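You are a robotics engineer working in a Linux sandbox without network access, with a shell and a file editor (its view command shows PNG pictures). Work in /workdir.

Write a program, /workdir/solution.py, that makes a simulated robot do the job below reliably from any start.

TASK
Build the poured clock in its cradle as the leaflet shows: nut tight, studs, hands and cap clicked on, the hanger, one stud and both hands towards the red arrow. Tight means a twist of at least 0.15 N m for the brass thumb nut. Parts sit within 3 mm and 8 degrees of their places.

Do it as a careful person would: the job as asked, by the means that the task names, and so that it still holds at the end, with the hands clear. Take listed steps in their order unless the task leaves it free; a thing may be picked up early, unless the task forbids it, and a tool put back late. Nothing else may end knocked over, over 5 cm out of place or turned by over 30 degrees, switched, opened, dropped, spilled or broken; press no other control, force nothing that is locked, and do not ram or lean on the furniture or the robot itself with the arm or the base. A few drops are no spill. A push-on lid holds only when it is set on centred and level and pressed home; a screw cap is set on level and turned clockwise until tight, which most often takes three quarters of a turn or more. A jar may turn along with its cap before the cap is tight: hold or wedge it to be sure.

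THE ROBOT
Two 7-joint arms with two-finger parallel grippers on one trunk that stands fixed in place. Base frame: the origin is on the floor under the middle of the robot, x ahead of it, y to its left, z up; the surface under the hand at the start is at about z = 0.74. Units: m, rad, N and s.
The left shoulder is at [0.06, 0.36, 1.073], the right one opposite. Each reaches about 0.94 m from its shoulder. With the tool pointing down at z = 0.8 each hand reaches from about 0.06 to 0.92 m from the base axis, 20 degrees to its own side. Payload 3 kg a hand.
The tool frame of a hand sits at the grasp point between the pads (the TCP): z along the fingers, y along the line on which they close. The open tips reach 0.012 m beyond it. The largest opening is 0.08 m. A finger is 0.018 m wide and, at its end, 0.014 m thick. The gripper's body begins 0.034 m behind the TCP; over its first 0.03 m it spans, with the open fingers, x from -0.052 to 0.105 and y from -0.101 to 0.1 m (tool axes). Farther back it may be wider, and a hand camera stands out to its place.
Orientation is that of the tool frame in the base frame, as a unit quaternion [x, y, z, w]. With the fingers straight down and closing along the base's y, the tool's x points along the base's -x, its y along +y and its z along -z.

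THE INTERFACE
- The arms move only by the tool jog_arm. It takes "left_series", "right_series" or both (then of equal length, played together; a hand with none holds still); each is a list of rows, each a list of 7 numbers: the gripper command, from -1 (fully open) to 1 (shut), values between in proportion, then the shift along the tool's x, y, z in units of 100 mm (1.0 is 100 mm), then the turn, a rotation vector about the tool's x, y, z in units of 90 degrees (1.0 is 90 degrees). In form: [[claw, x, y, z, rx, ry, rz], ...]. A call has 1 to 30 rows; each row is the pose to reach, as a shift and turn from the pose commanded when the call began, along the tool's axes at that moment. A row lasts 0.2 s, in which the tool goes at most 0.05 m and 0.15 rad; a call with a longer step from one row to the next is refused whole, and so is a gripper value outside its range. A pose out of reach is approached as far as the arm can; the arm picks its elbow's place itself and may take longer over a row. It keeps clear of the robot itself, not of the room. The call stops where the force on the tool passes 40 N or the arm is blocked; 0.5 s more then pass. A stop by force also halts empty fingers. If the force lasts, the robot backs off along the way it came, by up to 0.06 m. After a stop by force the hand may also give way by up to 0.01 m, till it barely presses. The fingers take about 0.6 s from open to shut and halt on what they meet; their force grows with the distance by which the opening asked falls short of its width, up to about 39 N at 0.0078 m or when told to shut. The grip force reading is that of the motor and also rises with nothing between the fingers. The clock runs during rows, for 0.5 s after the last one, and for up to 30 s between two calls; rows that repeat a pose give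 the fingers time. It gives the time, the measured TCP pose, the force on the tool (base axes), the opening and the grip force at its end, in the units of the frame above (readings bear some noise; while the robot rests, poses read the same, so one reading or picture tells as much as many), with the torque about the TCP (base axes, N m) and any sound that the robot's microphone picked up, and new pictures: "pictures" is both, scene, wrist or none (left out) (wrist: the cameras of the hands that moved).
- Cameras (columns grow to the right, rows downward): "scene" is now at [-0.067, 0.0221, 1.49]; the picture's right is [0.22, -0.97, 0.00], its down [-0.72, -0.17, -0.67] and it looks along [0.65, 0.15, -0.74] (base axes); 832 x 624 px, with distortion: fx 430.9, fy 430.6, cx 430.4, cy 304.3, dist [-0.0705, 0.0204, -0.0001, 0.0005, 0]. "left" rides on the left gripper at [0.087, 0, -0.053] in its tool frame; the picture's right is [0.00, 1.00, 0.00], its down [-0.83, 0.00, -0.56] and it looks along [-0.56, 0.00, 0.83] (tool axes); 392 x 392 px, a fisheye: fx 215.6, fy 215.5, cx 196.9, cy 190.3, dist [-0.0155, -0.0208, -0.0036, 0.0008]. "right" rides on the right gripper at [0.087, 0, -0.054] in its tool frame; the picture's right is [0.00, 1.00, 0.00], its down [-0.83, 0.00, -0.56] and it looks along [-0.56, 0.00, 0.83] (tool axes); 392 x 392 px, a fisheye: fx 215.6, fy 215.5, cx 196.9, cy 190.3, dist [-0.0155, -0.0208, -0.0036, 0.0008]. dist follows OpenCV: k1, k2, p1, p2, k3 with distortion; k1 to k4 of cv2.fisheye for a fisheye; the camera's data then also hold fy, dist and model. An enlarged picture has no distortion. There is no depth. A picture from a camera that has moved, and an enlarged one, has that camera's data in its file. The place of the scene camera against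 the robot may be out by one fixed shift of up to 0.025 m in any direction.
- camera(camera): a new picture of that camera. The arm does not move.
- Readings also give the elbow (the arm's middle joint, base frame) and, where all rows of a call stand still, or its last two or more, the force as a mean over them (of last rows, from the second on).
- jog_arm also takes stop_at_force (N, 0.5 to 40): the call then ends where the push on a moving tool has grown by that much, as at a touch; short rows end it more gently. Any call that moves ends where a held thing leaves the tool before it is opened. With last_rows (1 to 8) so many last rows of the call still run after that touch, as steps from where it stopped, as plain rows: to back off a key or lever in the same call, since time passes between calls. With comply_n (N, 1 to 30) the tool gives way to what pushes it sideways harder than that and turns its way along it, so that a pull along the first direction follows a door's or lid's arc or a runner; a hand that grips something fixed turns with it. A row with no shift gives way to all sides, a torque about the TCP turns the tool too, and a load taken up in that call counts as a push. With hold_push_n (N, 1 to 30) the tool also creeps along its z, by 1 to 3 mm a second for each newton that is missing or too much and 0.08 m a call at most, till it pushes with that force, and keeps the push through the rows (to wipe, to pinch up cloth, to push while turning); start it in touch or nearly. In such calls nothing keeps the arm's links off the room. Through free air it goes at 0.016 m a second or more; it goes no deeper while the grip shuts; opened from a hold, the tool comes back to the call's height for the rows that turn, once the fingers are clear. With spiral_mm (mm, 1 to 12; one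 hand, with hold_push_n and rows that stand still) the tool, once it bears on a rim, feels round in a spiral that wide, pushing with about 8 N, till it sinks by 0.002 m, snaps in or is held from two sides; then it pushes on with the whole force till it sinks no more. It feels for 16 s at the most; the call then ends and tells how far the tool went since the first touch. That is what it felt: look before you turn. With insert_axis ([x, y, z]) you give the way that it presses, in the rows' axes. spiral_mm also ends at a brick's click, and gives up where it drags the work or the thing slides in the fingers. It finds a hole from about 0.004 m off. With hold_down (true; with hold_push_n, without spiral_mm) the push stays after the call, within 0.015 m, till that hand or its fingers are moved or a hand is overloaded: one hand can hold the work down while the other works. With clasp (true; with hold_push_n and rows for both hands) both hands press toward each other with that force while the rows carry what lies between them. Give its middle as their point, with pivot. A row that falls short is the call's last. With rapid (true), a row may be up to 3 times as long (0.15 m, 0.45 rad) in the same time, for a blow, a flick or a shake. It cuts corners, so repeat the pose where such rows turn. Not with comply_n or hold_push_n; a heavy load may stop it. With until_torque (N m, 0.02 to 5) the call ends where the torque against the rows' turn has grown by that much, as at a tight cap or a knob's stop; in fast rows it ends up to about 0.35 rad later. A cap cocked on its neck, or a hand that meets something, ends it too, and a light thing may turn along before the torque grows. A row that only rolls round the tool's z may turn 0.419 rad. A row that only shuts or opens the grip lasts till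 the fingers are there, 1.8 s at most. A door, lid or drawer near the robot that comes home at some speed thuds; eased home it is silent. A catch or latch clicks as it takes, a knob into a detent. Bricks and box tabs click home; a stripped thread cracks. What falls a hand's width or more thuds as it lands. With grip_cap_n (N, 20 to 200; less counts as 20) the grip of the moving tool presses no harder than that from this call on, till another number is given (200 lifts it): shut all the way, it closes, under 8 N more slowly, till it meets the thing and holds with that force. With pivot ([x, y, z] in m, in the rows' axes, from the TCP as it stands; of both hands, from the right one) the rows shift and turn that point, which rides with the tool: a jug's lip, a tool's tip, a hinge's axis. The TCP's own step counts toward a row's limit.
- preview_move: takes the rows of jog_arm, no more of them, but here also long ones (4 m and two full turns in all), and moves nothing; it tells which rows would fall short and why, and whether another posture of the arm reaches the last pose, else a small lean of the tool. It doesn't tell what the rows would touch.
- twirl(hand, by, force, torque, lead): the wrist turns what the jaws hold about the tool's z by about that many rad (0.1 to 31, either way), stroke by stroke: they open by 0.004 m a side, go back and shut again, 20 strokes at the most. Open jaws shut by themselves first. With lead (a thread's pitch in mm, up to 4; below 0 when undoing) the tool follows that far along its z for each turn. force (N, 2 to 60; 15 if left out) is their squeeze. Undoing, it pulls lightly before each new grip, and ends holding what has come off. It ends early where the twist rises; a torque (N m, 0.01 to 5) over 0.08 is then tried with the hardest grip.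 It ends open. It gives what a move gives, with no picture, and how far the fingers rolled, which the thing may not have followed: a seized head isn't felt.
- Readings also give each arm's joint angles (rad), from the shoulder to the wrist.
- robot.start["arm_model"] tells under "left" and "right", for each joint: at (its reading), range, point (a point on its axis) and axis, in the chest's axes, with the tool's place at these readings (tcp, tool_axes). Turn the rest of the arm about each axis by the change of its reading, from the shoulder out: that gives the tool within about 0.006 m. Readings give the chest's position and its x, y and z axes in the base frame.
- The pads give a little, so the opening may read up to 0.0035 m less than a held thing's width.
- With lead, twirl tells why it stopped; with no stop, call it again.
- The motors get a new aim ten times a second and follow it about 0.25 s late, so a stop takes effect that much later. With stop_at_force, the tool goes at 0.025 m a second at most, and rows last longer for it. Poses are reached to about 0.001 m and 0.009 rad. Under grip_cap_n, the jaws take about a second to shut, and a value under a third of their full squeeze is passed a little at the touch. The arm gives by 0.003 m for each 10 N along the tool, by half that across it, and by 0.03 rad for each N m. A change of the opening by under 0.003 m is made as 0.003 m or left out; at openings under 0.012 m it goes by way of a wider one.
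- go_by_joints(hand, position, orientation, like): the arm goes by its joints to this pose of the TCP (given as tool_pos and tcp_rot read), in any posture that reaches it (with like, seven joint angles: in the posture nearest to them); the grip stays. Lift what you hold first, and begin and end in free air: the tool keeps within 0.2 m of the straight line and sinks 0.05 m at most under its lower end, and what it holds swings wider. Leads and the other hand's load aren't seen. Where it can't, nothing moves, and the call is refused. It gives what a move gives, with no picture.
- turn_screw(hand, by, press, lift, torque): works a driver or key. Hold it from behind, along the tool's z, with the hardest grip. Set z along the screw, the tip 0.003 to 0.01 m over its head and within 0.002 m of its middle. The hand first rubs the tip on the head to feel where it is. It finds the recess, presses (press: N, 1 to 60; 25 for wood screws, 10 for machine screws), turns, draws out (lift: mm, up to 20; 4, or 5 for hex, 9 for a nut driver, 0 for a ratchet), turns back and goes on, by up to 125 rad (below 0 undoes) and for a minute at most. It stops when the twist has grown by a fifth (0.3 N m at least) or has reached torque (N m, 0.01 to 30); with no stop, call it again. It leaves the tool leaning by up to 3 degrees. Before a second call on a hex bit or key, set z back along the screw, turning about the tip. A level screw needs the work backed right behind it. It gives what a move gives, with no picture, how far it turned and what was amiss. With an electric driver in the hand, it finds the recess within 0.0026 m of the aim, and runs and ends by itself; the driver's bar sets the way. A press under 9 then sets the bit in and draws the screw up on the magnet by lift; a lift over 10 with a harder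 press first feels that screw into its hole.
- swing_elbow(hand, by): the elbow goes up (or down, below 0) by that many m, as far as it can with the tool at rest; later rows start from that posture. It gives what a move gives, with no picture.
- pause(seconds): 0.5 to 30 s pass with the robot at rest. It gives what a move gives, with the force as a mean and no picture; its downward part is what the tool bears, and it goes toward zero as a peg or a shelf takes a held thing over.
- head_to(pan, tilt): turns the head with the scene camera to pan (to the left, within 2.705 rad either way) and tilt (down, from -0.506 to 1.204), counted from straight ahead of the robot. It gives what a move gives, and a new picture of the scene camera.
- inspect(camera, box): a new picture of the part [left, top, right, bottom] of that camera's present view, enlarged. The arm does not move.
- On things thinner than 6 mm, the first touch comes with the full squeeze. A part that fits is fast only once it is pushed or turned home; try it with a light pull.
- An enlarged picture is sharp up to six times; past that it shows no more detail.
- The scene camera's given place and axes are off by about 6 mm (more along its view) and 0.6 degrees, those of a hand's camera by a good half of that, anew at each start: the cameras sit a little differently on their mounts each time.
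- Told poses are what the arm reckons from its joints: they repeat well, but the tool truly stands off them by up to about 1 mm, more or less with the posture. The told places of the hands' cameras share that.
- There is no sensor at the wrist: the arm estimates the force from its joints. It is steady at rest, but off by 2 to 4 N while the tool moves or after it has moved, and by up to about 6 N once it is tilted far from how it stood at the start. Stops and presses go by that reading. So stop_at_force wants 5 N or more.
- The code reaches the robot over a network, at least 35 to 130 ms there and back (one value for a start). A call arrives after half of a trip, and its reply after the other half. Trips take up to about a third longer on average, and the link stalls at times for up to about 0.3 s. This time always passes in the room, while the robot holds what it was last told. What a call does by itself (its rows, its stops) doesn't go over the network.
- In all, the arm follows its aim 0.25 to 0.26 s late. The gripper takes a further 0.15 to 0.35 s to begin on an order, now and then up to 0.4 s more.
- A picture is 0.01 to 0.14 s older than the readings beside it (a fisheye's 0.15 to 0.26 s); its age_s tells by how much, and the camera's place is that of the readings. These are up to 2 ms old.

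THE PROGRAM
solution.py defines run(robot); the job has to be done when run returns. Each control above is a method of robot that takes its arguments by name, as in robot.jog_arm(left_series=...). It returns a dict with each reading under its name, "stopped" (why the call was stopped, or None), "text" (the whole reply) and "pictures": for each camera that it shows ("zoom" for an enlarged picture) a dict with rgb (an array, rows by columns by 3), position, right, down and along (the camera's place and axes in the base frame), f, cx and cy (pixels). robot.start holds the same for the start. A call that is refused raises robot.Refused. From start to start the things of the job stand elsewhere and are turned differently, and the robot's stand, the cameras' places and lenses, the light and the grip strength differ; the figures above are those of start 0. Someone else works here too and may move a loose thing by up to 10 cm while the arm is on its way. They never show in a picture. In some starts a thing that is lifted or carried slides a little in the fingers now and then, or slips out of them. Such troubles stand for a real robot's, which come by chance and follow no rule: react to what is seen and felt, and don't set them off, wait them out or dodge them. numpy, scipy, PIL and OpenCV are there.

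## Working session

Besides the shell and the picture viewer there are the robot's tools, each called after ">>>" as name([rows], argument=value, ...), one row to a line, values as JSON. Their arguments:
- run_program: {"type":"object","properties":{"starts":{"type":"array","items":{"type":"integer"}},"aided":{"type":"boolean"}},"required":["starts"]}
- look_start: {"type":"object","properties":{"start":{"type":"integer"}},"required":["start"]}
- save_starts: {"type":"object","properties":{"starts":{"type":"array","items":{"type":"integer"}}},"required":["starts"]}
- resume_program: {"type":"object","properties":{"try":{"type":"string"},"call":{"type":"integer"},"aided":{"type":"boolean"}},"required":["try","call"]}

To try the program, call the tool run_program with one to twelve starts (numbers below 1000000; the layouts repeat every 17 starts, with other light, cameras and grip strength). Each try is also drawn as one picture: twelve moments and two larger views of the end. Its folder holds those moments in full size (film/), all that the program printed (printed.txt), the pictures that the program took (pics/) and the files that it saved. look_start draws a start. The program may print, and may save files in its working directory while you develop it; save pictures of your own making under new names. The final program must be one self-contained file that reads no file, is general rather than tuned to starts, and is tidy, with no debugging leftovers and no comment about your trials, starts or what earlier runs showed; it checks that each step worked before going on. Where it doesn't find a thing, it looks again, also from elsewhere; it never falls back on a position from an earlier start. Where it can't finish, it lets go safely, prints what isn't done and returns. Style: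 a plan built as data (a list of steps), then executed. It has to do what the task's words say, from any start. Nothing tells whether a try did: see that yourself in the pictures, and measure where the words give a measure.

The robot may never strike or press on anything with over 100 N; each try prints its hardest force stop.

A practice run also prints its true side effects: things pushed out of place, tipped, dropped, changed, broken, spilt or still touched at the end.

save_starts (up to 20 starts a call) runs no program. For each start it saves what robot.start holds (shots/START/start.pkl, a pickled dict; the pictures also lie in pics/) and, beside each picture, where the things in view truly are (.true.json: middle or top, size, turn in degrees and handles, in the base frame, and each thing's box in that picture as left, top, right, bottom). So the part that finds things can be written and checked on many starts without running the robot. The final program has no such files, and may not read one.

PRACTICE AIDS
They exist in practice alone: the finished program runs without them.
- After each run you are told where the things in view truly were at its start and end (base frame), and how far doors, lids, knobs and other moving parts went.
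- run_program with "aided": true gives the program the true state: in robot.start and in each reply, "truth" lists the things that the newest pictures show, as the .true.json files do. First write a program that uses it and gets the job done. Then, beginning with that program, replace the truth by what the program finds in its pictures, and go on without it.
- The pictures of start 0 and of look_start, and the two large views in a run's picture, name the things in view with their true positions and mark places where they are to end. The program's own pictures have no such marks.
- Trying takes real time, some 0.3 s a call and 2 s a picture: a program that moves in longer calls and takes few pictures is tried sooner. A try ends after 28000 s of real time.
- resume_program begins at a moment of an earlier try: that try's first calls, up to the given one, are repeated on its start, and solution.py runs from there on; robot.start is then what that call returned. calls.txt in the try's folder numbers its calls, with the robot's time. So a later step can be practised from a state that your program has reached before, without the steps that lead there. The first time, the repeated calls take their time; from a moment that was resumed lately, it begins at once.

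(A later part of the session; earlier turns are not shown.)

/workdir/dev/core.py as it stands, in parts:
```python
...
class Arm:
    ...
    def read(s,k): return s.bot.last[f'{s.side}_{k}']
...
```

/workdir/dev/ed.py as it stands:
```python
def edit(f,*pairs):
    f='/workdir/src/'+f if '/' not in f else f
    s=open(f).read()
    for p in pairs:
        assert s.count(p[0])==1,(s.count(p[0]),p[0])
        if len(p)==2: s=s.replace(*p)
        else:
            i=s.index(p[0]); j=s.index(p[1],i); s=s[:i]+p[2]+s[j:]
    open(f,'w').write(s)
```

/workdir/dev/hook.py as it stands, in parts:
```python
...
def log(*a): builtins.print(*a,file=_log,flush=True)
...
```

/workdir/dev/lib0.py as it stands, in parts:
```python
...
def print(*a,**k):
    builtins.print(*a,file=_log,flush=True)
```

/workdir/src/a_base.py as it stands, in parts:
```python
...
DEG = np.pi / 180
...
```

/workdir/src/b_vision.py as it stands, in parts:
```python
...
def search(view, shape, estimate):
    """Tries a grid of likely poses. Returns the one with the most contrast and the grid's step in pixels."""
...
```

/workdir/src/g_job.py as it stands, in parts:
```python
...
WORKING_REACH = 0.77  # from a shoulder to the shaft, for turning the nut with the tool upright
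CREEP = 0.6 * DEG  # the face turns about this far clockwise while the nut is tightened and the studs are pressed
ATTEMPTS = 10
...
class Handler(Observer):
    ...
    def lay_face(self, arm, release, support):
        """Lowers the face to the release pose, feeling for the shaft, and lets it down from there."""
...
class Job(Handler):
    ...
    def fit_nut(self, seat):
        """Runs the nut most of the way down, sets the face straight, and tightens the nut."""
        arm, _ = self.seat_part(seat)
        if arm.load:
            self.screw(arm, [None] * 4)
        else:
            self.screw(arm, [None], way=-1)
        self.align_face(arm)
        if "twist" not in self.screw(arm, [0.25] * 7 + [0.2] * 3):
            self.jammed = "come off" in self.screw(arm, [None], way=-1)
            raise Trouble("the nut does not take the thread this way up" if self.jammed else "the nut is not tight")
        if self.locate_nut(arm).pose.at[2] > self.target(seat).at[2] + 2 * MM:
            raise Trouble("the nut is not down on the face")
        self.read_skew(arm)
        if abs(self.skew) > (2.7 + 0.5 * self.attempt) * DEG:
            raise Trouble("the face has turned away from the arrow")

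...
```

>>> run_program(starts=[412,413,414,415,416,417,418,419,420,421,422,423], aided=true)

```text
start 412: the program ran to its end; ended at 1074 s after 467 calls; force stops 0; side effects: none; picture: runs/080_start412/film.png
truly, at the start (base frame, m): clock cradle middle [0.694, 0.037, 0.763], turned 104.0 degrees; black clock movement middle [0.513, 0.298, 0.773], turned 48.0 degrees; poured clock face middle [0.676, 0.332, 0.782], turned -97.0 degrees; brass thumb nut middle [0.397, -0.166, 0.744], turned -25.0 degrees; brass hour stud middle [0.739, -0.278, 0.756], turned 111.0 degrees; brass hour stud middle [0.671, -0.357, 0.756], turned -138.0 degrees; brass hour stud middle [0.711, -0.239, 0.756], turned 102.0 degrees; short yellow hand middle [0.64, -0.185, 0.759], turned -90.0 degrees; long white hand middle [0.649, -0.245, 0.759], turned -90.0 degrees; clock face board middle [0.626, 0.337, 0.759], turned -97.0 degrees; clock hand board middle [0.678, -0.25, 0.749], turned -90.0 degrees
truly, at the end (base frame, m): clock cradle middle [0.694, 0.037, 0.763], turned 104.0 degrees; black clock movement middle [0.701, 0.039, 0.794], turned 104.0 degrees; poured clock face middle [0.709, 0.041, 0.789], turned -79.0 degrees; brass thumb nut middle [0.709, 0.041, 0.796], turned -13.0 degrees; brass hour stud middle [0.696, 0.111, 0.794], turned 152.0 degrees; brass hour stud middle [0.722, -0.028, 0.794], turned -113.0 degrees; brass hour stud middle [0.639, 0.028, 0.794], turned 157.0 degrees; brass hour stud middle [0.779, 0.055, 0.794], turned 113.0 degrees; short yellow hand middle [0.692, 0.037, 0.805], turned 104.0 degrees; long white hand middle [0.683, 0.035, 0.811], turned 104.0 degrees; red centre cap middle [0.709, 0.041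, 0.818], turned -132.0 degrees; clock face board middle [0.626, 0.338, 0.759], turned -97.0 degrees
The clock is built.

start 413: the program ran to its end; ended at 1090 s after 497 calls; force stops 0; side effects: none; picture: runs/080_start413/film.png
truly, at the start (base frame, m): clock cradle middle [0.747, 0.002, 0.763], turned 0.0 degrees; black clock movement middle [0.568, 0.279, 0.772], turned -101.0 degrees; poured clock face middle [0.774, 0.276, 0.782], turned -89.0 degrees; brass thumb nut middle [0.564, -0.25, 0.749], turned 13.0 degrees; brass hour stud middle [0.8, -0.332, 0.756], turned -164.0 degrees; brass hour stud middle [0.782, -0.253, 0.756], turned 176.0 degrees; brass hour stud middle [0.666, -0.212, 0.756], turned -35.0 degrees; brass hour stud middle [0.791, -0.406, 0.756], turned -45.0 degrees; short yellow hand middle [0.686, -0.243, 0.759], turned -92.0 degrees; long white hand middle [0.693, -0.303, 0.759], turned -92.0 degrees; clock face board middle [0.724, 0.274, 0.759], turned -89.0 degrees; clock hand board middle [0.721, -0.309, 0.749], turned -92.0 degrees; clock leaflet middle [0.997, 0.01, 0.873], turned -90.0 degrees
truly, at the end (base frame, m): clock cradle middle [0.747, 0.002, 0.763], turned 0.0 degrees; black clock movement middle [0.747, -0.003, 0.794], turned 1.0 degrees; poured clock face middle [0.747, -0.012, 0.789], turned -90.0 degrees; brass thumb nut middle [0.748, -0.012, 0.796], turned -33.0 degrees; brass hour stud middle [0.747, 0.059, 0.794], turned -134.0 degrees; brass hour stud middle [0.748, -0.083, 0.794], turned 178.0 degrees; brass hour stud middle [0.818, -0.012, 0.794], turned -68.0 degrees; brass hour stud middle [0.676, -0.013, 0.794], turned -14.0 degrees; short yellow hand middle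 [0.748, 0.006, 0.805], turned 0.0 degrees; long white hand middle [0.748, 0.015, 0.811], turned 0.0 degrees; red centre cap middle [0.748, -0.012, 0.818], turned -145.0 degrees
movement into the nest, hanger to the arrow: the movement has slipped out of the fingers
movement into the nest, hanger to the arrow: the movement is not where it was seen
The clock is built.

start 414: the program ran to its end; ended at 1220 s after 544 calls; force stops 0; side effects: none; picture: runs/080_start414/film.png
truly, at the start (base frame, m): clock cradle middle [0.686, -0.07, 0.763], turned 90.0 degrees; black clock movement middle [0.539, 0.274, 0.773], turned 166.0 degrees; poured clock face middle [0.7, 0.333, 0.782], turned -100.0 degrees; brass thumb nut middle [0.395, -0.247, 0.744], turned -66.0 degrees; brass hour stud middle [0.842, -0.361, 0.746], turned 92.0 degrees; brass hour stud middle [0.738, -0.201, 0.756], turned -161.0 degrees; brass hour stud middle [0.752, -0.285, 0.756], turned 69.0 degrees; brass hour stud middle [0.785, -0.42, 0.747], turned -42.0 degrees; short yellow hand middle [0.64, -0.235, 0.759], turned -90.0 degrees; long white hand middle [0.649, -0.295, 0.759], turned -90.0 degrees; red centre cap middle [0.724, -0.281, 0.753], turned -14.0 degrees; clock hand board middle [0.678, -0.3, 0.749], turned -90.0 degrees; clock face board middle [0.651, 0.342, 0.759], turned -100.0 degrees
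truly, at the end (base frame, m): clock cradle middle [0.686, -0.07, 0.763], turned 90.0 degrees; black clock movement middle [0.693, -0.07, 0.794], turned 90.0 degrees; poured clock face middle [0.702, -0.069, 0.789], turned -92.0 degrees; brass thumb nut middle [0.702, -0.069, 0.796], turned -65.0 degrees; brass hour stud middle [0.631, -0.067, 0.794], turned -152.0 degrees; brass hour stud middle [0.773, -0.071, 0.794], turned 165.0 degrees; brass hour stud middle [0.704, 0.002, 0.794], turned 101.0 degrees; brass hour stud middle [0.7, -0.14, 0.794], turned -180.0 degrees; short yellow hand middle [0.684, -0.069, 0.805], turned 90.0 degrees; long white hand middle [0.675, -0.07, 0.811], turned 90.0 degrees; red centre cap middle [0.702, -0.069, 0.818], turned 15.0 degrees; clock face board middle [0.651, 0.343, 0.759], turned -100.0 degrees
third stud clicked in: the stud is not where it was seen
The clock is built.

start 415: the program ran to its end; ended at 1126 s after 475 calls; force stops 0; side effects: none; picture: runs/080_start415/film.png
truly, at the start (base frame, m): clock cradle middle [0.641, 0.084, 0.763], turned -114.0 degrees; black clock movement middle [0.35, 0.275, 0.764], turned 46.0 degrees; poured clock face middle [0.728, 0.35, 0.782], turned -90.0 degrees; brass thumb nut middle [0.545, -0.333, 0.753], turned 19.0 degrees; brass hour stud middle [0.719, -0.198, 0.756], turned 24.0 degrees; brass hour stud middle [0.757, -0.333, 0.756], turned 119.0 degrees; brass hour stud middle [0.645, -0.149, 0.756], turned -38.0 degrees; brass hour stud middle [0.789, -0.35, 0.756], turned 89.0 degrees; short yellow hand middle [0.637, -0.178, 0.759], turned -92.0 degrees; long white hand middle [0.645, -0.238, 0.759], turned -92.0 degrees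; red centre cap middle [0.634, -0.287, 0.753], turned 179.0 degrees; clock face board middle [0.678, 0.35, 0.759], turned -90.0 degrees; clock leaflet middle [0.949, 0.057, 0.873], turned -90.0 degrees; clock hand board middle [0.673, -0.244, 0.749], turned -92.0 degrees
truly, at the end (base frame, m): clock cradle middle [0.64, 0.084, 0.763], turned -114.0 degrees; black clock movement middle [0.635, 0.087, 0.794], turned -113.0 degrees; poured clock face middle [0.627, 0.091, 0.789], turned -116.0 degrees; brass thumb nut middle [0.627, 0.09, 0.796], turned 41.0 degrees; brass hour stud middle [0.658, 0.155, 0.794], turned 48.0 degrees; brass hour stud middle [0.597, 0.027, 0.794], turned 152.0 degrees; brass hour stud middle [0.691, 0.06, 0.794], turned -79.0 degrees; brass hour stud middle [0.563, 0.122, 0.794], turned 52.0 degrees; short yellow hand middle [0.644, 0.083, 0.805], turned -114.0 degrees; long white hand middle [0.652, 0.079, 0.811], turned -114.0 degrees; red centre cap middle [0.627, 0.09, 0.818], turned -145.0 degrees
movement into the nest, hanger to the arrow: the movement is not where it was seen
The clock is built.

start 416: the program ran to its end; ended at 1274 s after 573 calls; force stops 0; side effects: none; picture: runs/080_start416/film.png
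truly, at the start (base frame, m): clock cradle middle [0.756, 0.108, 0.763], turned -14.0 degrees; black clock movement middle [0.503, 0.332, 0.768], turned 131.0 degrees; poured clock face middle [0.745, 0.414, 0.782], turned -96.0 degrees; brass thumb nut middle [0.592, -0.136, 0.753], turned -121.0 degrees; brass hour stud middle [0.701, -0.089, 0.756], turned -61.0 degrees; brass hour stud middle [0.863, -0.103, 0.756], turned -124.0 degrees; brass hour stud middle [0.781, -0.284, 0.756], turned 47.0 degrees; brass hour stud middle [0.898, -0.134, 0.747], turned 165.0 degrees; short yellow hand middle [0.681, -0.124, 0.759], turned -89.0 degrees; long white hand middle [0.691, -0.184, 0.759], turned -89.0 degrees; red centre cap middle [0.752, -0.148, 0.753], turned 152.0 degrees; clock face board middle [0.695, 0.42, 0.759], turned -96.0 degrees; clock hand board middle [0.72, -0.189, 0.749], turned -89.0 degrees
truly, at the end (base frame, m): clock cradle middle [0.756, 0.108, 0.763], turned -14.0 degrees; black clock movement middle [0.755, 0.102, 0.794], turned -14.0 degrees; poured clock face middle [0.753, 0.092, 0.789], turned -104.0 degrees; brass thumb nut middle [0.753, 0.093, 0.796], turned -108.0 degrees; brass hour stud middle [0.822, 0.075, 0.794], turned -14.0 degrees; brass hour stud middle [0.735, 0.024, 0.794], turned -95.0 degrees; brass hour stud middle [0.77, 0.161, 0.794], turned 83.0 degrees; brass hour stud middle [0.684, 0.11, 0.794], turned 136.0 degrees; short yellow hand middle [0.757, 0.11, 0.805], turned -13.0 degrees; long white hand middle [0.759, 0.119, 0.811], turned -13.0 degrees; red centre cap middle [0.753, 0.093, 0.818], turned 168.0 degrees
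The clock is built.

start 417: the program ran to its end; ended at 1179 s after 514 calls; force stops 0; side effects: none; picture: runs/080_start417/film.png
truly, at the start (base frame, m): clock cradle middle [0.697, -0.054, 0.763], turned 77.0 degrees; black clock movement middle [0.53, 0.182, 0.773], turned 7.0 degrees; poured clock face middle [0.728, 0.262, 0.782], turned -89.0 degrees; brass thumb nut middle [0.527, -0.252, 0.753], turned -3.0 degrees; short yellow hand middle [0.627, -0.297, 0.759], turned -93.0 degrees; long white hand middle [0.633, -0.357, 0.759], turned -93.0 degrees; clock hand board middle [0.661, -0.364, 0.749], turned -93.0 degrees
truly, at the end (base frame, m): clock cradle middle [0.702, 0.006, 0.763], turned 88.0 degrees; black clock movement middle [0.709, 0.006, 0.794], turned 88.0 degrees; poured clock face middle [0.719, 0.006, 0.789], turned -92.0 degrees; brass thumb nut middle [0.718, 0.006, 0.796], turned -7.0 degrees; brass hour stud middle [0.721, 0.077, 0.794], turned -105.0 degrees; brass hour stud middle [0.648, 0.009, 0.794], turned 158.0 degrees; brass hour stud middle [0.717, -0.064, 0.794], turned -123.0 degrees; brass hour stud middle [0.79, 0.004, 0.794], turned -1.0 degrees; short yellow hand middle [0.7, 0.007, 0.805], turned 88.0 degrees; long white hand middle [0.691, 0.007, 0.811], turned 88.0 degrees; red centre cap middle [0.718, 0.006, 0.818], turned -43.0 degrees; clock hand board middle [0.661, -0.364, 0.749], turned -93.0 degrees
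movement into the nest, hanger to the arrow: the movement and its place are not seen where they were
second stud clicked in: the stud has slipped out of the fingers
The clock is built.

start 418: the program ran to its end; ended at 1072 s after 462 calls; force stops 0; side effects: none; picture: runs/080_start418/film.png
truly, at the start (base frame, m): clock cradle middle [0.638, 0.122, 0.763], turned -5.0 degrees; black clock movement middle [0.562, 0.411, 0.77], turned 97.0 degrees; poured clock face middle [0.781, 0.493, 0.782], turned -91.0 degrees; brass thumb nut middle [0.529, -0.141, 0.753], turned -79.0 degrees; brass hour stud middle [0.62, -0.19, 0.756], turned -174.0 degrees; brass hour stud middle [0.7, -0.062, 0.756], turned -64.0 degrees; brass hour stud middle [0.745, -0.128, 0.756], turned 147.0 degrees; short yellow hand middle [0.64, -0.085, 0.759], turned -90.0 degrees; long white hand middle [0.649, -0.145, 0.759], turned -90.0 degrees; red centre cap middle [0.712, -0.209, 0.753], turned -26.0 degrees; clock hand board middle [0.678, -0.15, 0.749], turned -90.0 degrees
truly, at the end (base frame, m): clock cradle middle [0.638, 0.122, 0.763], turned -5.0 degrees; black clock movement middle [0.639, 0.117, 0.794], turned -5.0 degrees; poured clock face middle [0.638, 0.108, 0.789], turned -96.0 degrees; brass thumb nut middle [0.638, 0.108, 0.796], turned -70.0 degrees; brass hour stud middle [0.709, 0.101, 0.794], turned -155.0 degrees; brass hour stud middle [0.645, 0.179, 0.794], turned -56.0 degrees; brass hour stud middle [0.631, 0.038, 0.794], turned 171.0 degrees; brass hour stud middle [0.567, 0.116, 0.794], turned -101.0 degrees; short yellow hand middle [0.64, 0.126, 0.805], turned -6.0 degrees; long white hand middle [0.641,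 0.135, 0.811], turned -6.0 degrees; red centre cap middle [0.638, 0.108, 0.818], turned -1.0 degrees
The clock is built.

start 419: the program ran to its end; ended at 1035 s after 458 calls; force stops 0; side effects: none; picture: runs/080_start419/film.png
truly, at the start (base frame, m): clock cradle middle [0.649, 0.101, 0.763], turned -85.0 degrees; black clock movement middle [0.545, 0.289, 0.773], turned -170.0 degrees; poured clock face middle [0.709, 0.389, 0.782], turned -84.0 degrees; brass thumb nut middle [0.524, -0.13, 0.749], turned 75.0 degrees; brass hour stud middle [0.71, -0.155, 0.756], turned 13.0 degrees; brass hour stud middle [0.679, -0.397, 0.746], turned -4.0 degrees; brass hour stud middle [0.705, -0.298, 0.756], turned -17.0 degrees; short yellow hand middle [0.64, -0.185, 0.759], turned -90.0 degrees; long white hand middle [0.649, -0.245, 0.759], turned -90.0 degrees; red centre cap middle [0.787, -0.351, 0.753], turned 172.0 degrees; clock hand board middle [0.678, -0.25, 0.749], turned -90.0 degrees; clock face board middle [0.659, 0.384, 0.759], turned -84.0 degrees
truly, at the end (base frame, m): clock cradle middle [0.649, 0.101, 0.763], turned -85.0 degrees; black clock movement middle [0.644, 0.101, 0.794], turned -85.0 degrees; poured clock face middle [0.635, 0.1, 0.789], turned -85.0 degrees; brass thumb nut middle [0.635, 0.101, 0.796], turned 94.0 degrees; brass hour stud middle [0.706, 0.106, 0.794], turned 30.0 degrees; brass hour stud middle [0.565, 0.094, 0.794], turned -20.0 degrees; brass hour stud middle [0.63, 0.171, 0.794], turned -131.0 degrees; brass hour stud middle [0.641, 0.029, 0.794], turned 19.0 degrees; short yellow hand middle [0.653, 0.102, 0.805], turned -86.0 degrees; long white hand middle [0.662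, 0.103, 0.811], turned -85.0 degrees; red centre cap middle [0.635, 0.101, 0.818], turned 134.0 degrees; clock face board middle [0.659, 0.384, 0.759], turned -84.0 degrees
The clock is built.

start 420: the program ran to its end; ended at 1053 s after 478 calls; force stops 0; side effects: none; picture: runs/080_start420/film.png
truly, at the start (base frame, m): clock cradle middle [0.728, 0.0, 0.763], turned -90.0 degrees; black clock movement middle [0.472, 0.232, 0.768], turned 122.0 degrees; poured clock face middle [0.727, 0.294, 0.782], turned -102.0 degrees; brass thumb nut middle [0.548, -0.191, 0.744], turned -34.0 degrees; brass hour stud middle [0.786, -0.294, 0.756], turned -70.0 degrees; brass hour stud middle [0.799, -0.254, 0.756], turned 16.0 degrees; brass hour stud middle [0.886, -0.368, 0.747], turned 159.0 degrees; brass hour stud middle [0.791, -0.182, 0.747], turned -144.0 degrees; short yellow hand middle [0.69, -0.235, 0.759], turned -90.0 degrees; long white hand middle [0.699, -0.295, 0.759], turned -90.0 degrees; red centre cap middle [0.796, -0.214, 0.753], turned -63.0 degrees; clock hand board middle [0.728, -0.3, 0.749], turned -90.0 degrees
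truly, at the end (base frame, m): clock cradle middle [0.728, 0.0, 0.763], turned -90.0 degrees; black clock movement middle [0.723, 0.0, 0.794], turned -90.0 degrees; poured clock face middle [0.713, 0.001, 0.789], turned -90.0 degrees; brass thumb nut middle [0.714, 0.0, 0.796], turned -31.0 degrees; brass hour stud middle [0.714, 0.072, 0.794], turned -41.0 degrees; brass hour stud middle [0.713, -0.07, 0.794], turned 2.0 degrees; brass hour stud middle [0.642, 0.001, 0.794], turned -170.0 degrees; brass hour stud middle [0.784, 0.001, 0.794], turned 162.0 degrees; short yellow hand middle [0.732, 0.0, 0.805], turned -90.0 degrees; long white hand middle [0.741, 0.0, 0.811], turned -90.0 degrees; red centre cap middle [0.714, 0.0, 0.818], turned -48.0 degrees
The clock is built.

start 421: the program ran to its end; ended at 1209 s after 505 calls; force stops 0; side effects: none; picture: runs/080_start421/film.png
truly, at the start (base frame, m): clock cradle middle [0.694, 0.079, 0.763], turned -154.0 degrees; black clock movement middle [0.523, 0.412, 0.773], turned 82.0 degrees; poured clock face middle [0.709, 0.368, 0.782], turned -97.0 degrees; brass thumb nut middle [0.514, -0.317, 0.744], turned -164.0 degrees; brass hour stud middle [0.767, -0.166, 0.756], turned 10.0 degrees; brass hour stud middle [0.719, -0.337, 0.756], turned 12.0 degrees; brass hour stud middle [0.691, -0.216, 0.756], turned -100.0 degrees; brass hour stud middle [0.682, -0.279, 0.756], turned -177.0 degrees; short yellow hand middle [0.64, -0.185, 0.759], turned -90.0 degrees; long white hand middle [0.649, -0.245, 0.759], turned -90.0 degrees; clock hand board middle [0.678, -0.25, 0.749], turned -90.0 degrees; clock face board middle [0.66, 0.374, 0.759], turned -97.0 degrees
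truly, at the end (base frame, m): clock cradle middle [0.694, 0.079, 0.763], turned -154.0 degrees; black clock movement middle [0.692, 0.085, 0.794], turned -154.0 degrees; poured clock face middle [0.689, 0.093, 0.789], turned -63.0 degrees; brass thumb nut middle [0.688, 0.093, 0.796], turned -144.0 degrees; brass hour stud middle [0.657, 0.157, 0.794], turned 65.0 degrees; brass hour stud middle [0.625, 0.061, 0.794], turned 54.0 degrees; brass hour stud middle [0.752, 0.125, 0.794], turned -86.0 degrees; brass hour stud middle [0.721, 0.03, 0.794], turned -112.0 degrees; short yellow hand middle [0.696, 0.077, 0.805], turned -154.0 degrees; long white hand middle [0.7, 0.068, 0.811], turned -154.0 degrees; red centre cap middle [0.688, 0.093, 0.818], turned 113.0 degrees; clock face board middle [0.66, 0.374, 0.759], turned -97.0 degrees
second stud clicked in: the stud is not where it was seen
The clock is built.

start 422: the program ran to its end; ended at 1435 s after 650 calls; force stops 0; side effects: none; picture: runs/080_start422/film.png
truly, at the start (base frame, m): clock cradle middle [0.727, -0.038, 0.763], turned 79.0 degrees; black clock movement middle [0.56, 0.28, 0.773], turned 158.0 degrees; poured clock face middle [0.734, 0.273, 0.782], turned -78.0 degrees; brass thumb nut middle [0.448, -0.242, 0.744], turned -168.0 degrees; brass hour stud middle [0.788, -0.258, 0.756], turned -174.0 degrees; brass hour stud middle [0.687, -0.333, 0.756], turned -61.0 degrees; brass hour stud middle [0.891, -0.422, 0.747], turned 115.0 degrees; brass hour stud middle [0.819, -0.318, 0.756], turned 61.0 degrees; short yellow hand middle [0.69, -0.235, 0.759], turned -90.0 degrees; long white hand middle [0.699, -0.295, 0.759], turned -90.0 degrees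; red centre cap middle [0.854, -0.407, 0.753], turned 22.0 degrees; clock hand board middle [0.728, -0.3, 0.749], turned -90.0 degrees; clock face board middle [0.685, 0.263, 0.759], turned -78.0 degrees
truly, at the end (base frame, m): clock cradle middle [0.728, -0.038, 0.763], turned 79.0 degrees; black clock movement middle [0.734, -0.039, 0.794], turned 79.0 degrees; poured clock face middle [0.743, -0.041, 0.789], turned -99.0 degrees; brass thumb nut middle [0.743, -0.04, 0.796], turned 173.0 degrees; brass hour stud middle [0.754, 0.029, 0.794], turned -167.0 degrees; brass hour stud middle [0.813, -0.052, 0.794], turned 4.0 degrees; brass hour stud middle [0.673, -0.029, 0.794], turned 128.0 degrees; brass hour stud middle [0.731, -0.111, 0.794], turned 74.0 degrees; short yellow hand middle [0.725, -0.037, 0.805], turned 79.0 degrees; long white hand middle [0.717, -0.035, 0.811], turned 78.0 degrees; red centre cap middle [0.743, -0.04, 0.818], turned -70.0 degrees
nut tight, a stud hole to the arrow: the face has turned away from the arrow
cap clicked on: the cap has slipped out of the fingers
cap clicked on: the cap is not where it was seen
The clock is built.

start 423: the program ran to its end; ended at 1096 s after 501 calls; force stops 0; side effects: none; picture: runs/080_start423/film.png
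truly, at the start (base frame, m): clock cradle middle [0.741, -0.081, 0.763], turned 160.0 degrees; black clock movement middle [0.621, 0.129, 0.773], turned -173.0 degrees; poured clock face middle [0.766, 0.26, 0.782], turned -82.0 degrees; brass thumb nut middle [0.684, -0.314, 0.753], turned -167.0 degrees; brass hour stud middle [0.813, -0.486, 0.747], turned -30.0 degrees; brass hour stud middle [0.759, -0.397, 0.756], turned -141.0 degrees; brass hour stud middle [0.794, -0.426, 0.756], turned -117.0 degrees; short yellow hand middle [0.74, -0.285, 0.759], turned -90.0 degrees; long white hand middle [0.749, -0.345, 0.759], turned -90.0 degrees; clock face board middle [0.716, 0.254, 0.759], turned -82.0 degrees; clock hand board middle [0.778, -0.35, 0.749], turned -90.0 degrees
truly, at the end (base frame, m): clock cradle middle [0.741, -0.082, 0.763], turned 160.0 degrees; black clock movement middle [0.744, -0.076, 0.794], turned 160.0 degrees; poured clock face middle [0.749, -0.067, 0.789], turned -110.0 degrees; brass thumb nut middle [0.748, -0.067, 0.796], turned -161.0 degrees; brass hour stud middle [0.724, -0.133, 0.794], turned -139.0 degrees; brass hour stud middle [0.682, -0.042, 0.794], turned 58.0 degrees; brass hour stud middle [0.815, -0.092, 0.794], turned -118.0 degrees; brass hour stud middle [0.773, 0.0, 0.794], turned -90.0 degrees; short yellow hand middle [0.741, -0.084, 0.805], turned 159.0 degrees; long white hand middle [0.738, -0.093, 0.811], turned 159.0 degrees; red centre cap middle [0.748, -0.067, 0.818], turned -22.0 degrees
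The clock is built.
```

```bash
cd /workdir; cat > dev/t53.py <<'E'
import re,glob,numpy as np,sys
np.set_printoptions(precision=2,suppress=True,linewidth=200)
rows=[]
w=lambda a:(a+45)%90-45
for d in sorted(glob.glob('/workdir/runs/'+(sys.argv[1] if len(sys.argv)>1 else '0[6-9]*'))):
    try: s=open(d+'/log.txt').read()
    except: continue
    m=re.search(r'=== step 3 .*?(?==== )',s,re.S)
    if not m or '=== step 10' not in s: continue
    L=m.group(0).split('\n')
    sk=[(i,float(re.search(r'skew (\S+)',l).group(1)),float(re.search(r'yaw (\S+)\)',l).group(1))) for i,l in enumerate(L) if l.startswith('   skew')]
    tw=[i for i,l in enumerate(L) if 'rolled' in l]
    cy=[int(x) for x in re.findall(r'cradle\[.*?\]y(-?\d+)',s[:m.end()])]; fy=[int(x) for x in re.findall(r'face\[.*?\]y(-?\d+)',m.group(0))]
    fe=[int(x) for x in re.findall(r'face\[.*?\]y(-?\d+)',s[m.end():])]; ce=[int(x) for x in re.findall(r'cradle\[.*?\]y(-?\d+)',s)]
    if len(sk)<2 or not fe: continue
    rows.append((d[14:],len(sk),sk[-2][1],sk[-1][1],w(sk[-1][2]-cy[-1]),w(fy[-1]-cy[-1]),w(fe[-1]-ce[-1])))
A=np.array([r[2:] for r in rows]); print(len(A)); print('aligned, tightened, clock yaw err, true after nut, true at end'); print(A.mean(0),A.std(0),abs(A).max(0))
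print('creep',(A[:,1]-A[:,0]).mean(),(A[:,1]-A[:,0]).std(),np.sort(A[:,1]-A[:,0])[[0,1,2,3,4,-2,-1]]); print('later',(A[:,4]-A[:,3]).mean(),(A[:,4]-A[:,3]).std())
print(np.unique(A[:,4],return_counts=True))
for r in rows:
    if abs(r[-1])>=2: print(r[0],r[1],np.array(r[2:]))
E
python3 dev/t53.py; grep "skew\|rolled" runs/080_start412/log.txt | cut -c1-190
```

```text
69
aligned, tightened, clock yaw err, true after nut, true at end
[ 0.28  0.48 -0.06  0.26 -0.43] [0.82 1.33 0.36 1.37 1.37] [2.5 3.  0.8 3.  3. ]
creep 0.1956521739130435 1.1395949932244485 [-2.5 -2.5 -2.  -2.  -2.   2.   3. ]
later -0.6956521739130435 0.6439089823629872
(array([-3., -2., -1.,  0.,  1.,  2.]), array([ 3, 14, 19, 14, 12,  7]))
064_start234 4 [-1.5 -1.5  0.  -1.  -2. ]
064_start236 3 [0.5 2.  0.8 2.  2. ]
064_start237 6 [ 0.   3.  -0.2  3.   2. ]
064_start238 3 [-1.5 -1.5 -0.2 -2.  -2. ]
064_start240 5 [-1.  -1.  -0.2 -1.  -2. ]
064_start243 3 [-1.  -1.   0.5 -1.  -2. ]
064_start244 6 [-0.5 -1.5 -0.6 -3.  -3. ]
065_start251 4 [ 0.5 -2.  -0.2 -2.  -2. ]
066_start244 3 [ 0.5 -0.   0.5  0.  -2. ]
066_start256 5 [-0.  -1.  -0.8 -1.  -2. ]
066_start257 6 [ 0.  -0.5 -0.3 -1.  -2. ]
066_start258 4 [-0.5 -1.   0.1 -1.  -2. ]
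066_start259 4 [ 0.5 -1.  -0.1 -1.  -2. ]
066_start265 4 [-0.5 -0.  -0.5 -1.  -2. ]
071_start278 3 [1.  2.5 0.2 3.  2. ]
071_start283 3 [1.  2.5 0.2 3.  2. ]
071_start284 3 [1.5 2.  0.2 2.  2. ]
071_start285 4 [ 0.5 -1.5 -0.1 -2.  -3. ]
074_start290 4 [ 0.5 -1.5  0.1 -2.  -3. ]
074_start292 3 [ 0.5  0.   0.1  0.  -2. ]
074_start295 4 [-0.5 -0.5  0.  -1.  -2. ]
074_start299 3 [ 1.   2.5 -0.3  2.   2. ]
080_start412 4 [-0.5 -2.   0.1 -2.  -2. ]
080_start422 8 [1.5 3.  0.1 3.  2. ]
105 252s screw<fit_nut l [708.8  41.1 808.1] hd 148 ln -0 rl -0 F[ 1. -1.  1.] w35.0   rolled 6.301 M[-0.02, 0.01, -0.01]
107 281s screw<fit_nut l [708.8  40.3 807.2] hd 147 ln 0 rl -0 F[-0. -1. -1.] w34.8   rolled 6.301 M[0.23, -0.14, 0.0]
109 310s screw<fit_nut l [708.8  40.5 807.3] hd 146 ln -0 rl 0 F[2. 0. 2.] w34.9   rolled 6.301 M[0.0, 0.12, 0.05]
111 340s screw<fit_nut l [709.   40.9 808.2] hd 145 ln 0 rl 0 F[-0. -3.  1.] w34.9   rolled 6.301 M[0.34, -0.19, -0.02]
   obs31 read_skew<align_face s0.92 [709.2  43.6 786.7] yaw -165.9 tilt 0.0 d[0.3 1.6 0. ] || face[709, 41, 789]y-12t0 nut[709, 41, 798]y101t0
   skew -26.0 (clock yaw -165.9)
   obs33 read_skew<align_face s0.90 [708.8  43.3 786.6] yaw -165.9 tilt 0.0 d[-0.4 -0.3 -0.2] || face[709, 41, 789]y11t0 nut[709, 41, 798]y101t0
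   skew -2.5 (clock yaw -165.9)
   obs35 read_skew<align_face s0.90 [708.9  42.7 786.9] yaw -165.9 tilt 0.0 d[ 0.1 -0.5  0.3] || face[709, 40, 789]y13t0 nut[709, 41, 798]y101t0
   skew -0.5 (clock yaw -165.9)
150 420s screw<fit_nut l [709.2  41.3 807.9] hd 153 ln -0 rl -0 F[-1. -2.  0.] w34.6   rolled 6.301 M[0.24, -0.13, -0.06]
152 450s screw<fit_nut l [708.5  40.3 808.5] hd 151 ln 0 rl -0 F[ 2. -1. -1.] w34.4   rolled 6.301 M[-0.02, 0.1, 0.05]
154 473s screw<fit_nut l [708.1  42.2 807.7] hd -52 ln -0 rl 0 F[-2. -2.  1.] w34.3 the twist at the wrist rose to the torque asked for  rolled 0.209 M[0.23, -0.29, 0.05]
156 487s screw<fit_nut l [708.   42.2 808.6] hd -62 ln -0 rl 0 F[-1. -1.  0.] w33.4 the twist at the wrist rose to the torque asked for  rolled 0.052 M[0.12, -0.15, 0.02]
   obs41 read_skew<fit_nut s0.90 [708.1  43.  786.6] yaw -165.9 tilt 0.0 d[-0.8  0.3 -0.3] || face[708, 40, 789]y12t0 nut[709, 41, 796]y78t0
   skew -2.0 (clock yaw -165.9)
```

```bash
cd /workdir/dev; python3 - <<'E'
from ed import edit
edit('g_job.py',
('''        if abs(self.skew) > (2.7 + 0.5 * self.attempt) * DEG:''','''        if abs(self.skew - CREEP) > (2 + 0.4 * self.attempt) * DEG:'''),
('''while the nut is tightened and the studs are pressed''','''while the studs are pressed in'''))
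E
cd ..; for r in 413 414 415 421 422; do echo "-- $r"; grep -B4 ">>> .*not where" runs/080_start$r/log.txt | grep -v travel | sed 's/  */ /g' | cut -c1-170; grep -A12 ">>> .*not where" runs/080_start$r/log.txt | grep "survey\|identify" | head -3| sed 's/  */ /g' | cut -c1-170; done; python3 dev/t49.py | tail -12
```

```text
-- 413
 obs8 fitted<identify s0.20 [546. 279.1 734.6] yaw 91.6 tilt 1.1 d[-23.8 -8.2 -5.4] || movement[518, 230, 764]y33t0 face[774, 276, 782]y1t0
 obs10 fitted<identify s0.21 [547.5 281.7 733.4] yaw -88.6 tilt 20.9 d[-18.9 -5.7 -7.4] || movement[518, 230, 764]y33t0 face[774, 276, 782]y1t0
>>> movement into the nest, hanger to the arrow: the movement is not where it was seen
 survey cra:[750 -15] mov:[506 225] fac:[776 279] nut:[565 -256] stu:[663 -215],[783 -256],[799 -335],[791 -409] yel:[664 -245] whi:[666 -307] cap:[828 -178]
 obs12 fitted<identify s0.88 [511.3 224.8 740.1] yaw 33.1 tilt 0.3 d[ 5.6 -0.5 0.1] || movement[518, 230, 764]y33t0 face[774, 276, 782]y1t0
-- 414
 obs65 fitted<identify s0.41 [ 784.4 -419.6 747. ] yaw -0.0 tilt 0.1 d[1.2 0. 1.6]
 obs67 fitted<identify s0.42 [ 784.4 -419.7 746.4] yaw -0.9 tilt 5.3 d[ 2.9 -0.2 0.7]
>>> third stud clicked in: the stud is not where it was seen
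 survey fac:[710 -70] nut:[702 -70] stu:[697 2],[768 -71],[723 -440],[839 -361] yel:[620 -235] whi:[623 -296] cap:[593 -71],[723 -281]
 obs69 fitted<identify s0.82 [ 728.9 -441.3 741.3] yaw -0.0 tilt 0.0 d[ 5.7 -1.7 -4.1]
 obs71 identify<measure s0.84 [ 728.9 -441.3 749.3] yaw -0.0 tilt 180.0 d[ 0. -0. -0.7]
-- 415
 obs4 fitted<identify s0.46 [356.5 268.7 740.7] yaw 45.7 tilt 1.1 d[0.9 1.4 0.7] || movement[436, 281, 764]y134t0 cradle[641, 84, 763]y-24t0
 obs6 fitted<identify s0.46 [356.5 268.8 740.8] yaw -44.3 tilt 1.4 d[ 4.4 1.4 -0. ] || movement[436, 281, 764]y134t0 cradle[641, 84, 763]y-24t0
>>> movement into the nest, hanger to the arrow: the movement is not where it was seen
 survey cra:[627 91] mov:[441 273] fac:[727 348] nut:[544 -334] stu:[643 -150],[786 -351],[754 -334],[717 -200] yel:[616 -179] whi:[618 -239] cap:[633 -288]
 obs8 fitted<identify s0.88 [442.4 274.5 740.2] yaw 44.0 tilt 0.6 d[1.8 1.1 0.2] || movement[436, 281, 764]y134t0 cradle[641, 84, 763]y-24t0
-- 421
 obs49 fitted<identify s0.44 [ 681.7 -278.6 755.2] yaw -0.0 tilt 0.1 d[1.5 0.6 0.8] || white[649, -245, 759]y0t0 stud[719, -337, 756]y102t0
 obs51 fitted<identify s0.45 [ 681.7 -278.7 764.1] yaw -1.0 tilt 175.6 d[3.2 0.6 9.4] || white[649, -245, 759]y0t0 stud[719, -337, 756]y102t0
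>>> second stud clicked in: the stud is not where it was seen
 survey cra:[690 96] fac:[696 95] nut:[690 94] stu:[747 124],[727 -213],[718 -337],[767 -167] yel:[620 -185] whi:[624 -246] cap:[777 -372]
 obs53 fitted<identify s0.84 [ 732.2 -214.3 750.4] yaw 0.0 tilt 0.0 d[ 4.8 -1.1 -4. ] || stud[733, -214, 756]y168t180 stud[767, -166, 756]y100t0
 obs55 identify<measure s0.86 [ 732.2 -214.3 758.4] yaw 0.0 tilt 179.9 d[-0. -0. -0.7] || stud[733, -214, 756]y168t180 stud[767, -166, 756]y100t0
-- 422
 obs135 fitted<identify s0.41 [452.3 -3. 743.2] yaw 44.4 tilt 90.0 d[-3.9 -3.1 3.2] || cap[504, -69, 747]y46t90 stud[672, -29, 794]y-142t0
 obs137 fitted<identify s0.40 [452.5 -2.9 742.9] yaw 117.0 tilt 83.5 d[-1.7 -3. 2.4] || cap[504, -69, 747]y46t90 stud[672, -29, 794]y-142t0
>>> cap clicked on: the cap is not where it was seen
 survey fac:[751 -41] nut:[745 -40],[753 32] stu:[806 -51],[725 -109],[667 -29] whi:[755 -40] cap:[635 -21],[506 -68]
 obs139 fitted<identify s0.86 [500.7 -70.9 747.9] yaw -130.8 tilt 90.5 d[-4.8 -2.6 7.9] || cap[504, -69, 747]y46t90 stud[672, -29, 794]y-142t0
059_start221 [-4.8 -1.8 -0.6] [-2.1 -0.6] [0.5 0.2] [4.9 3.2] 1.0 0.5 18.4 [7.5, None]
059_start225 [-5.4 -1.2  0.4] [-1.1  0.4] [0.3 0.6] [4.9 2.7] 1.1 1.3 18.6 [7.6, None]
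064_start235 [-6.  -1.7 -0.1] [-1.8 -1.3] [-0.1  0.4] [5.  2.7] 2.1 0.4 18.7 [6.5, None]
064_start238 [-4.8 -2.3 -0.3] [-1.1 -1.8] [-0.6  0.4] [3.9 4.2] -0.3 0.5 18.4 [8.5, None]
064_start241 [-1.7 -4.6 -0.7] [ 0.8 -4.5] [-0.7  0.5] [0.7 5.9] -0.5 0.2 18.6 [9.4, 8.7, None]
065_start252 [-5.4 -1.1  0.2] [-0.1 -0.5] [-0.9  0.1] [5.  2.5] 1.4 0.1 18.4 [6.9, None]
065_start255 [-4.9 -1.9 -0.5] [-1.6 -0.5] [-0.1 -0.3] [4.9 2.2] 2.1 1.1 18.7 [5.8, None]
066_start260 [-4.8  1.6  1.1] [-1.4  1. ] [-0.3  1.7] [4.8 1.1] 1.2 1.0 21.1 [6.4, None]
066_start264 [-5.1 -0.9  0.3] [-2.4 -1.2] [0.4 0.5] [6.1 2. ] 0.8 0.9 18.2 [7.8, None]
068_start303 [-7.  -0.9 -0.5] [-3.1 -2.6] [0.6 1.7] [7.  3.7] 0.1 0.9 18.6 [9.4, 8.6, 7.4, 7.9, 9.4, 6.9, 9.0, 6.9, 9.4, None]
071_start278 [-6.4 -1.6  0.4] [-2.1 -1.9] [-0.2 -0.3] [5.7 1.9] 1.3 0.2 18.3 [7.7, None]
074_start294 [-4.6  3.   1.4] [1.5 3.6] [-0.3  0.9] [ 3.8 -0.9] 2.7 1.5 21.1 [2.6]
```

```bash
cd /workdir; cat dev/x_drop.py; grep -c "lower<lay_face.*stopped" runs/076*/log.txt runs/080*/log.txt | grep -v ":0"
```

```text
DROPS={1:2,2:1}
@patch(_Job,'carry_out')
def _(old,self,step):
    i=[s is step for s in PLAN].index(True); D['todrop']=DROPS.get(i,0)
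    D.setdefault('rng',np.random.default_rng(int(1e4*sum(D['start']['left_tool_pos']))+SEED))
    return old(self,step) or i>=4
@patch(Arm,'follow')
def _(old,self,poses,openings=None,touching=False,**k):
    if self.load and D.get('todrop') and sys._getframe(2).f_code.co_name=='travel' and len(poses)>8:
        D['todrop']-=1; n=int(D['rng'].integers(1,min(9,len(poses)-5))); kind=self.load; w=min(WIDEST,self.reading('grip_width')+(0.04 if kind=='face' else 0.012))
        self.load=None
        old(self,poses[:n+3],[self.opening]*n+[w]*3,True); self.take_measured(); D['dropped']=1; D['kind']=kind
        log(f"   DROP {kind} at {ts(self.pose)}")
        raise Trouble(f"the {kind} was dropped")
    return old(self,poses,openings,touching,**k)
SEED=3
```

```bash
cd /workdir; cat > dev/t54.py <<'E'
import re,glob,numpy as np,collections
C=collections.Counter(); out=[]
for d in sorted(glob.glob('/workdir/runs/0[4-9]*')):
    try: L=open(d+'/log.txt').read().split('\n')
    except: continue
    for i,l in enumerate(L):
        m=re.match(r'(\d+) (\d+)s (\S+) . \[(.*?)\].*stopped in row (\d+).*held thing left',l)
        if not m: continue
        p=np.array(m.group(4).split(),float); kind=next((x.split(': the ')[-1].split(' has')[0] for x in L[i:i+4] if x.startswith('>>>')),'?')
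        g=next((x for x in L[i::-1] if ' grip<close_on' in x or ' grip<pick' in x),None)
        if not g: continue
        q=np.array(re.search(r'\[(.*?)\]',g).group(1).split(),float); t=int(m.group(2))-int(re.match(r'\d+ (\d+)s',g).group(1))
        out.append((round(np.hypot(*(p-q)[:2])),round(p[2]-q[2]),t,kind[:3],m.group(3)[:10])); C[kind]+=1
print(len(out),C); print(' '.join('%d/%d/%ds/%s'%o[:4] for o in sorted(out)))
E
python3 dev/t54.py
```

```text
67 Counter({'stud': 23, 'nut': 16, 'movement': 12, 'cap': 10, 'yellow hand': 2, 'white hand': 2, 'held thing left the tool; the commanded pose is now the measured one': 1, 'stud was dropped': 1})
0/27/1s/mov 0/29/2s/nut 0/30/1s/mov 0/30/1s/mov 0/30/2s/hel 0/30/2s/mov 0/30/2s/mov 0/30/2s/stu 0/30/2s/stu 0/35/2s/nut 1/34/2s/nut 1/34/2s/nut 3/102/3s/stu 4/101/3s/stu 7/48/4s/nut 7/113/3s/stu 11/80/3s/stu 14/102/3s/stu 21/103/3s/stu 24/74/3s/mov 29/71/2s/whi 29/85/3s/stu 34/102/3s/stu 37/59/2s/nut 37/102/3s/stu 48/102/3s/stu 51/115/4s/stu 54/80/3s/cap 57/74/3s/mov 59/115/4s/cap 62/79/3s/cap 63/66/3s/nut 68/51/3s/yel 69/50/2s/yel 71/53/3s/nut 78/55/3s/nut 78/101/3s/stu 79/54/3s/cap 93/64/4s/nut 96/51/2s/whi 103/63/3s/cap 107/60/3s/cap 118/85/6s/stu 120/79/5s/mov 133/102/4s/stu 136/59/3s/cap 138/66/4s/cap 155/69/4s/nut 159/67/3s/nut 171/102/4s/stu 172/75/7s/mov 202/74/4s/mov 203/52/3s/stu 206/80/4s/nut 207/71/4s/cap 218/70/5s/cap 221/100/4s/stu 222/40/10s/mov 240/183/21s/stu 244/195/382s/mov 303/111/8s/nut 316/81/6s/nut 316/84/5s/stu 360/104/9s/nut 447/16/7s/stu 471/57/6s/stu 545/51/7s/stu
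```

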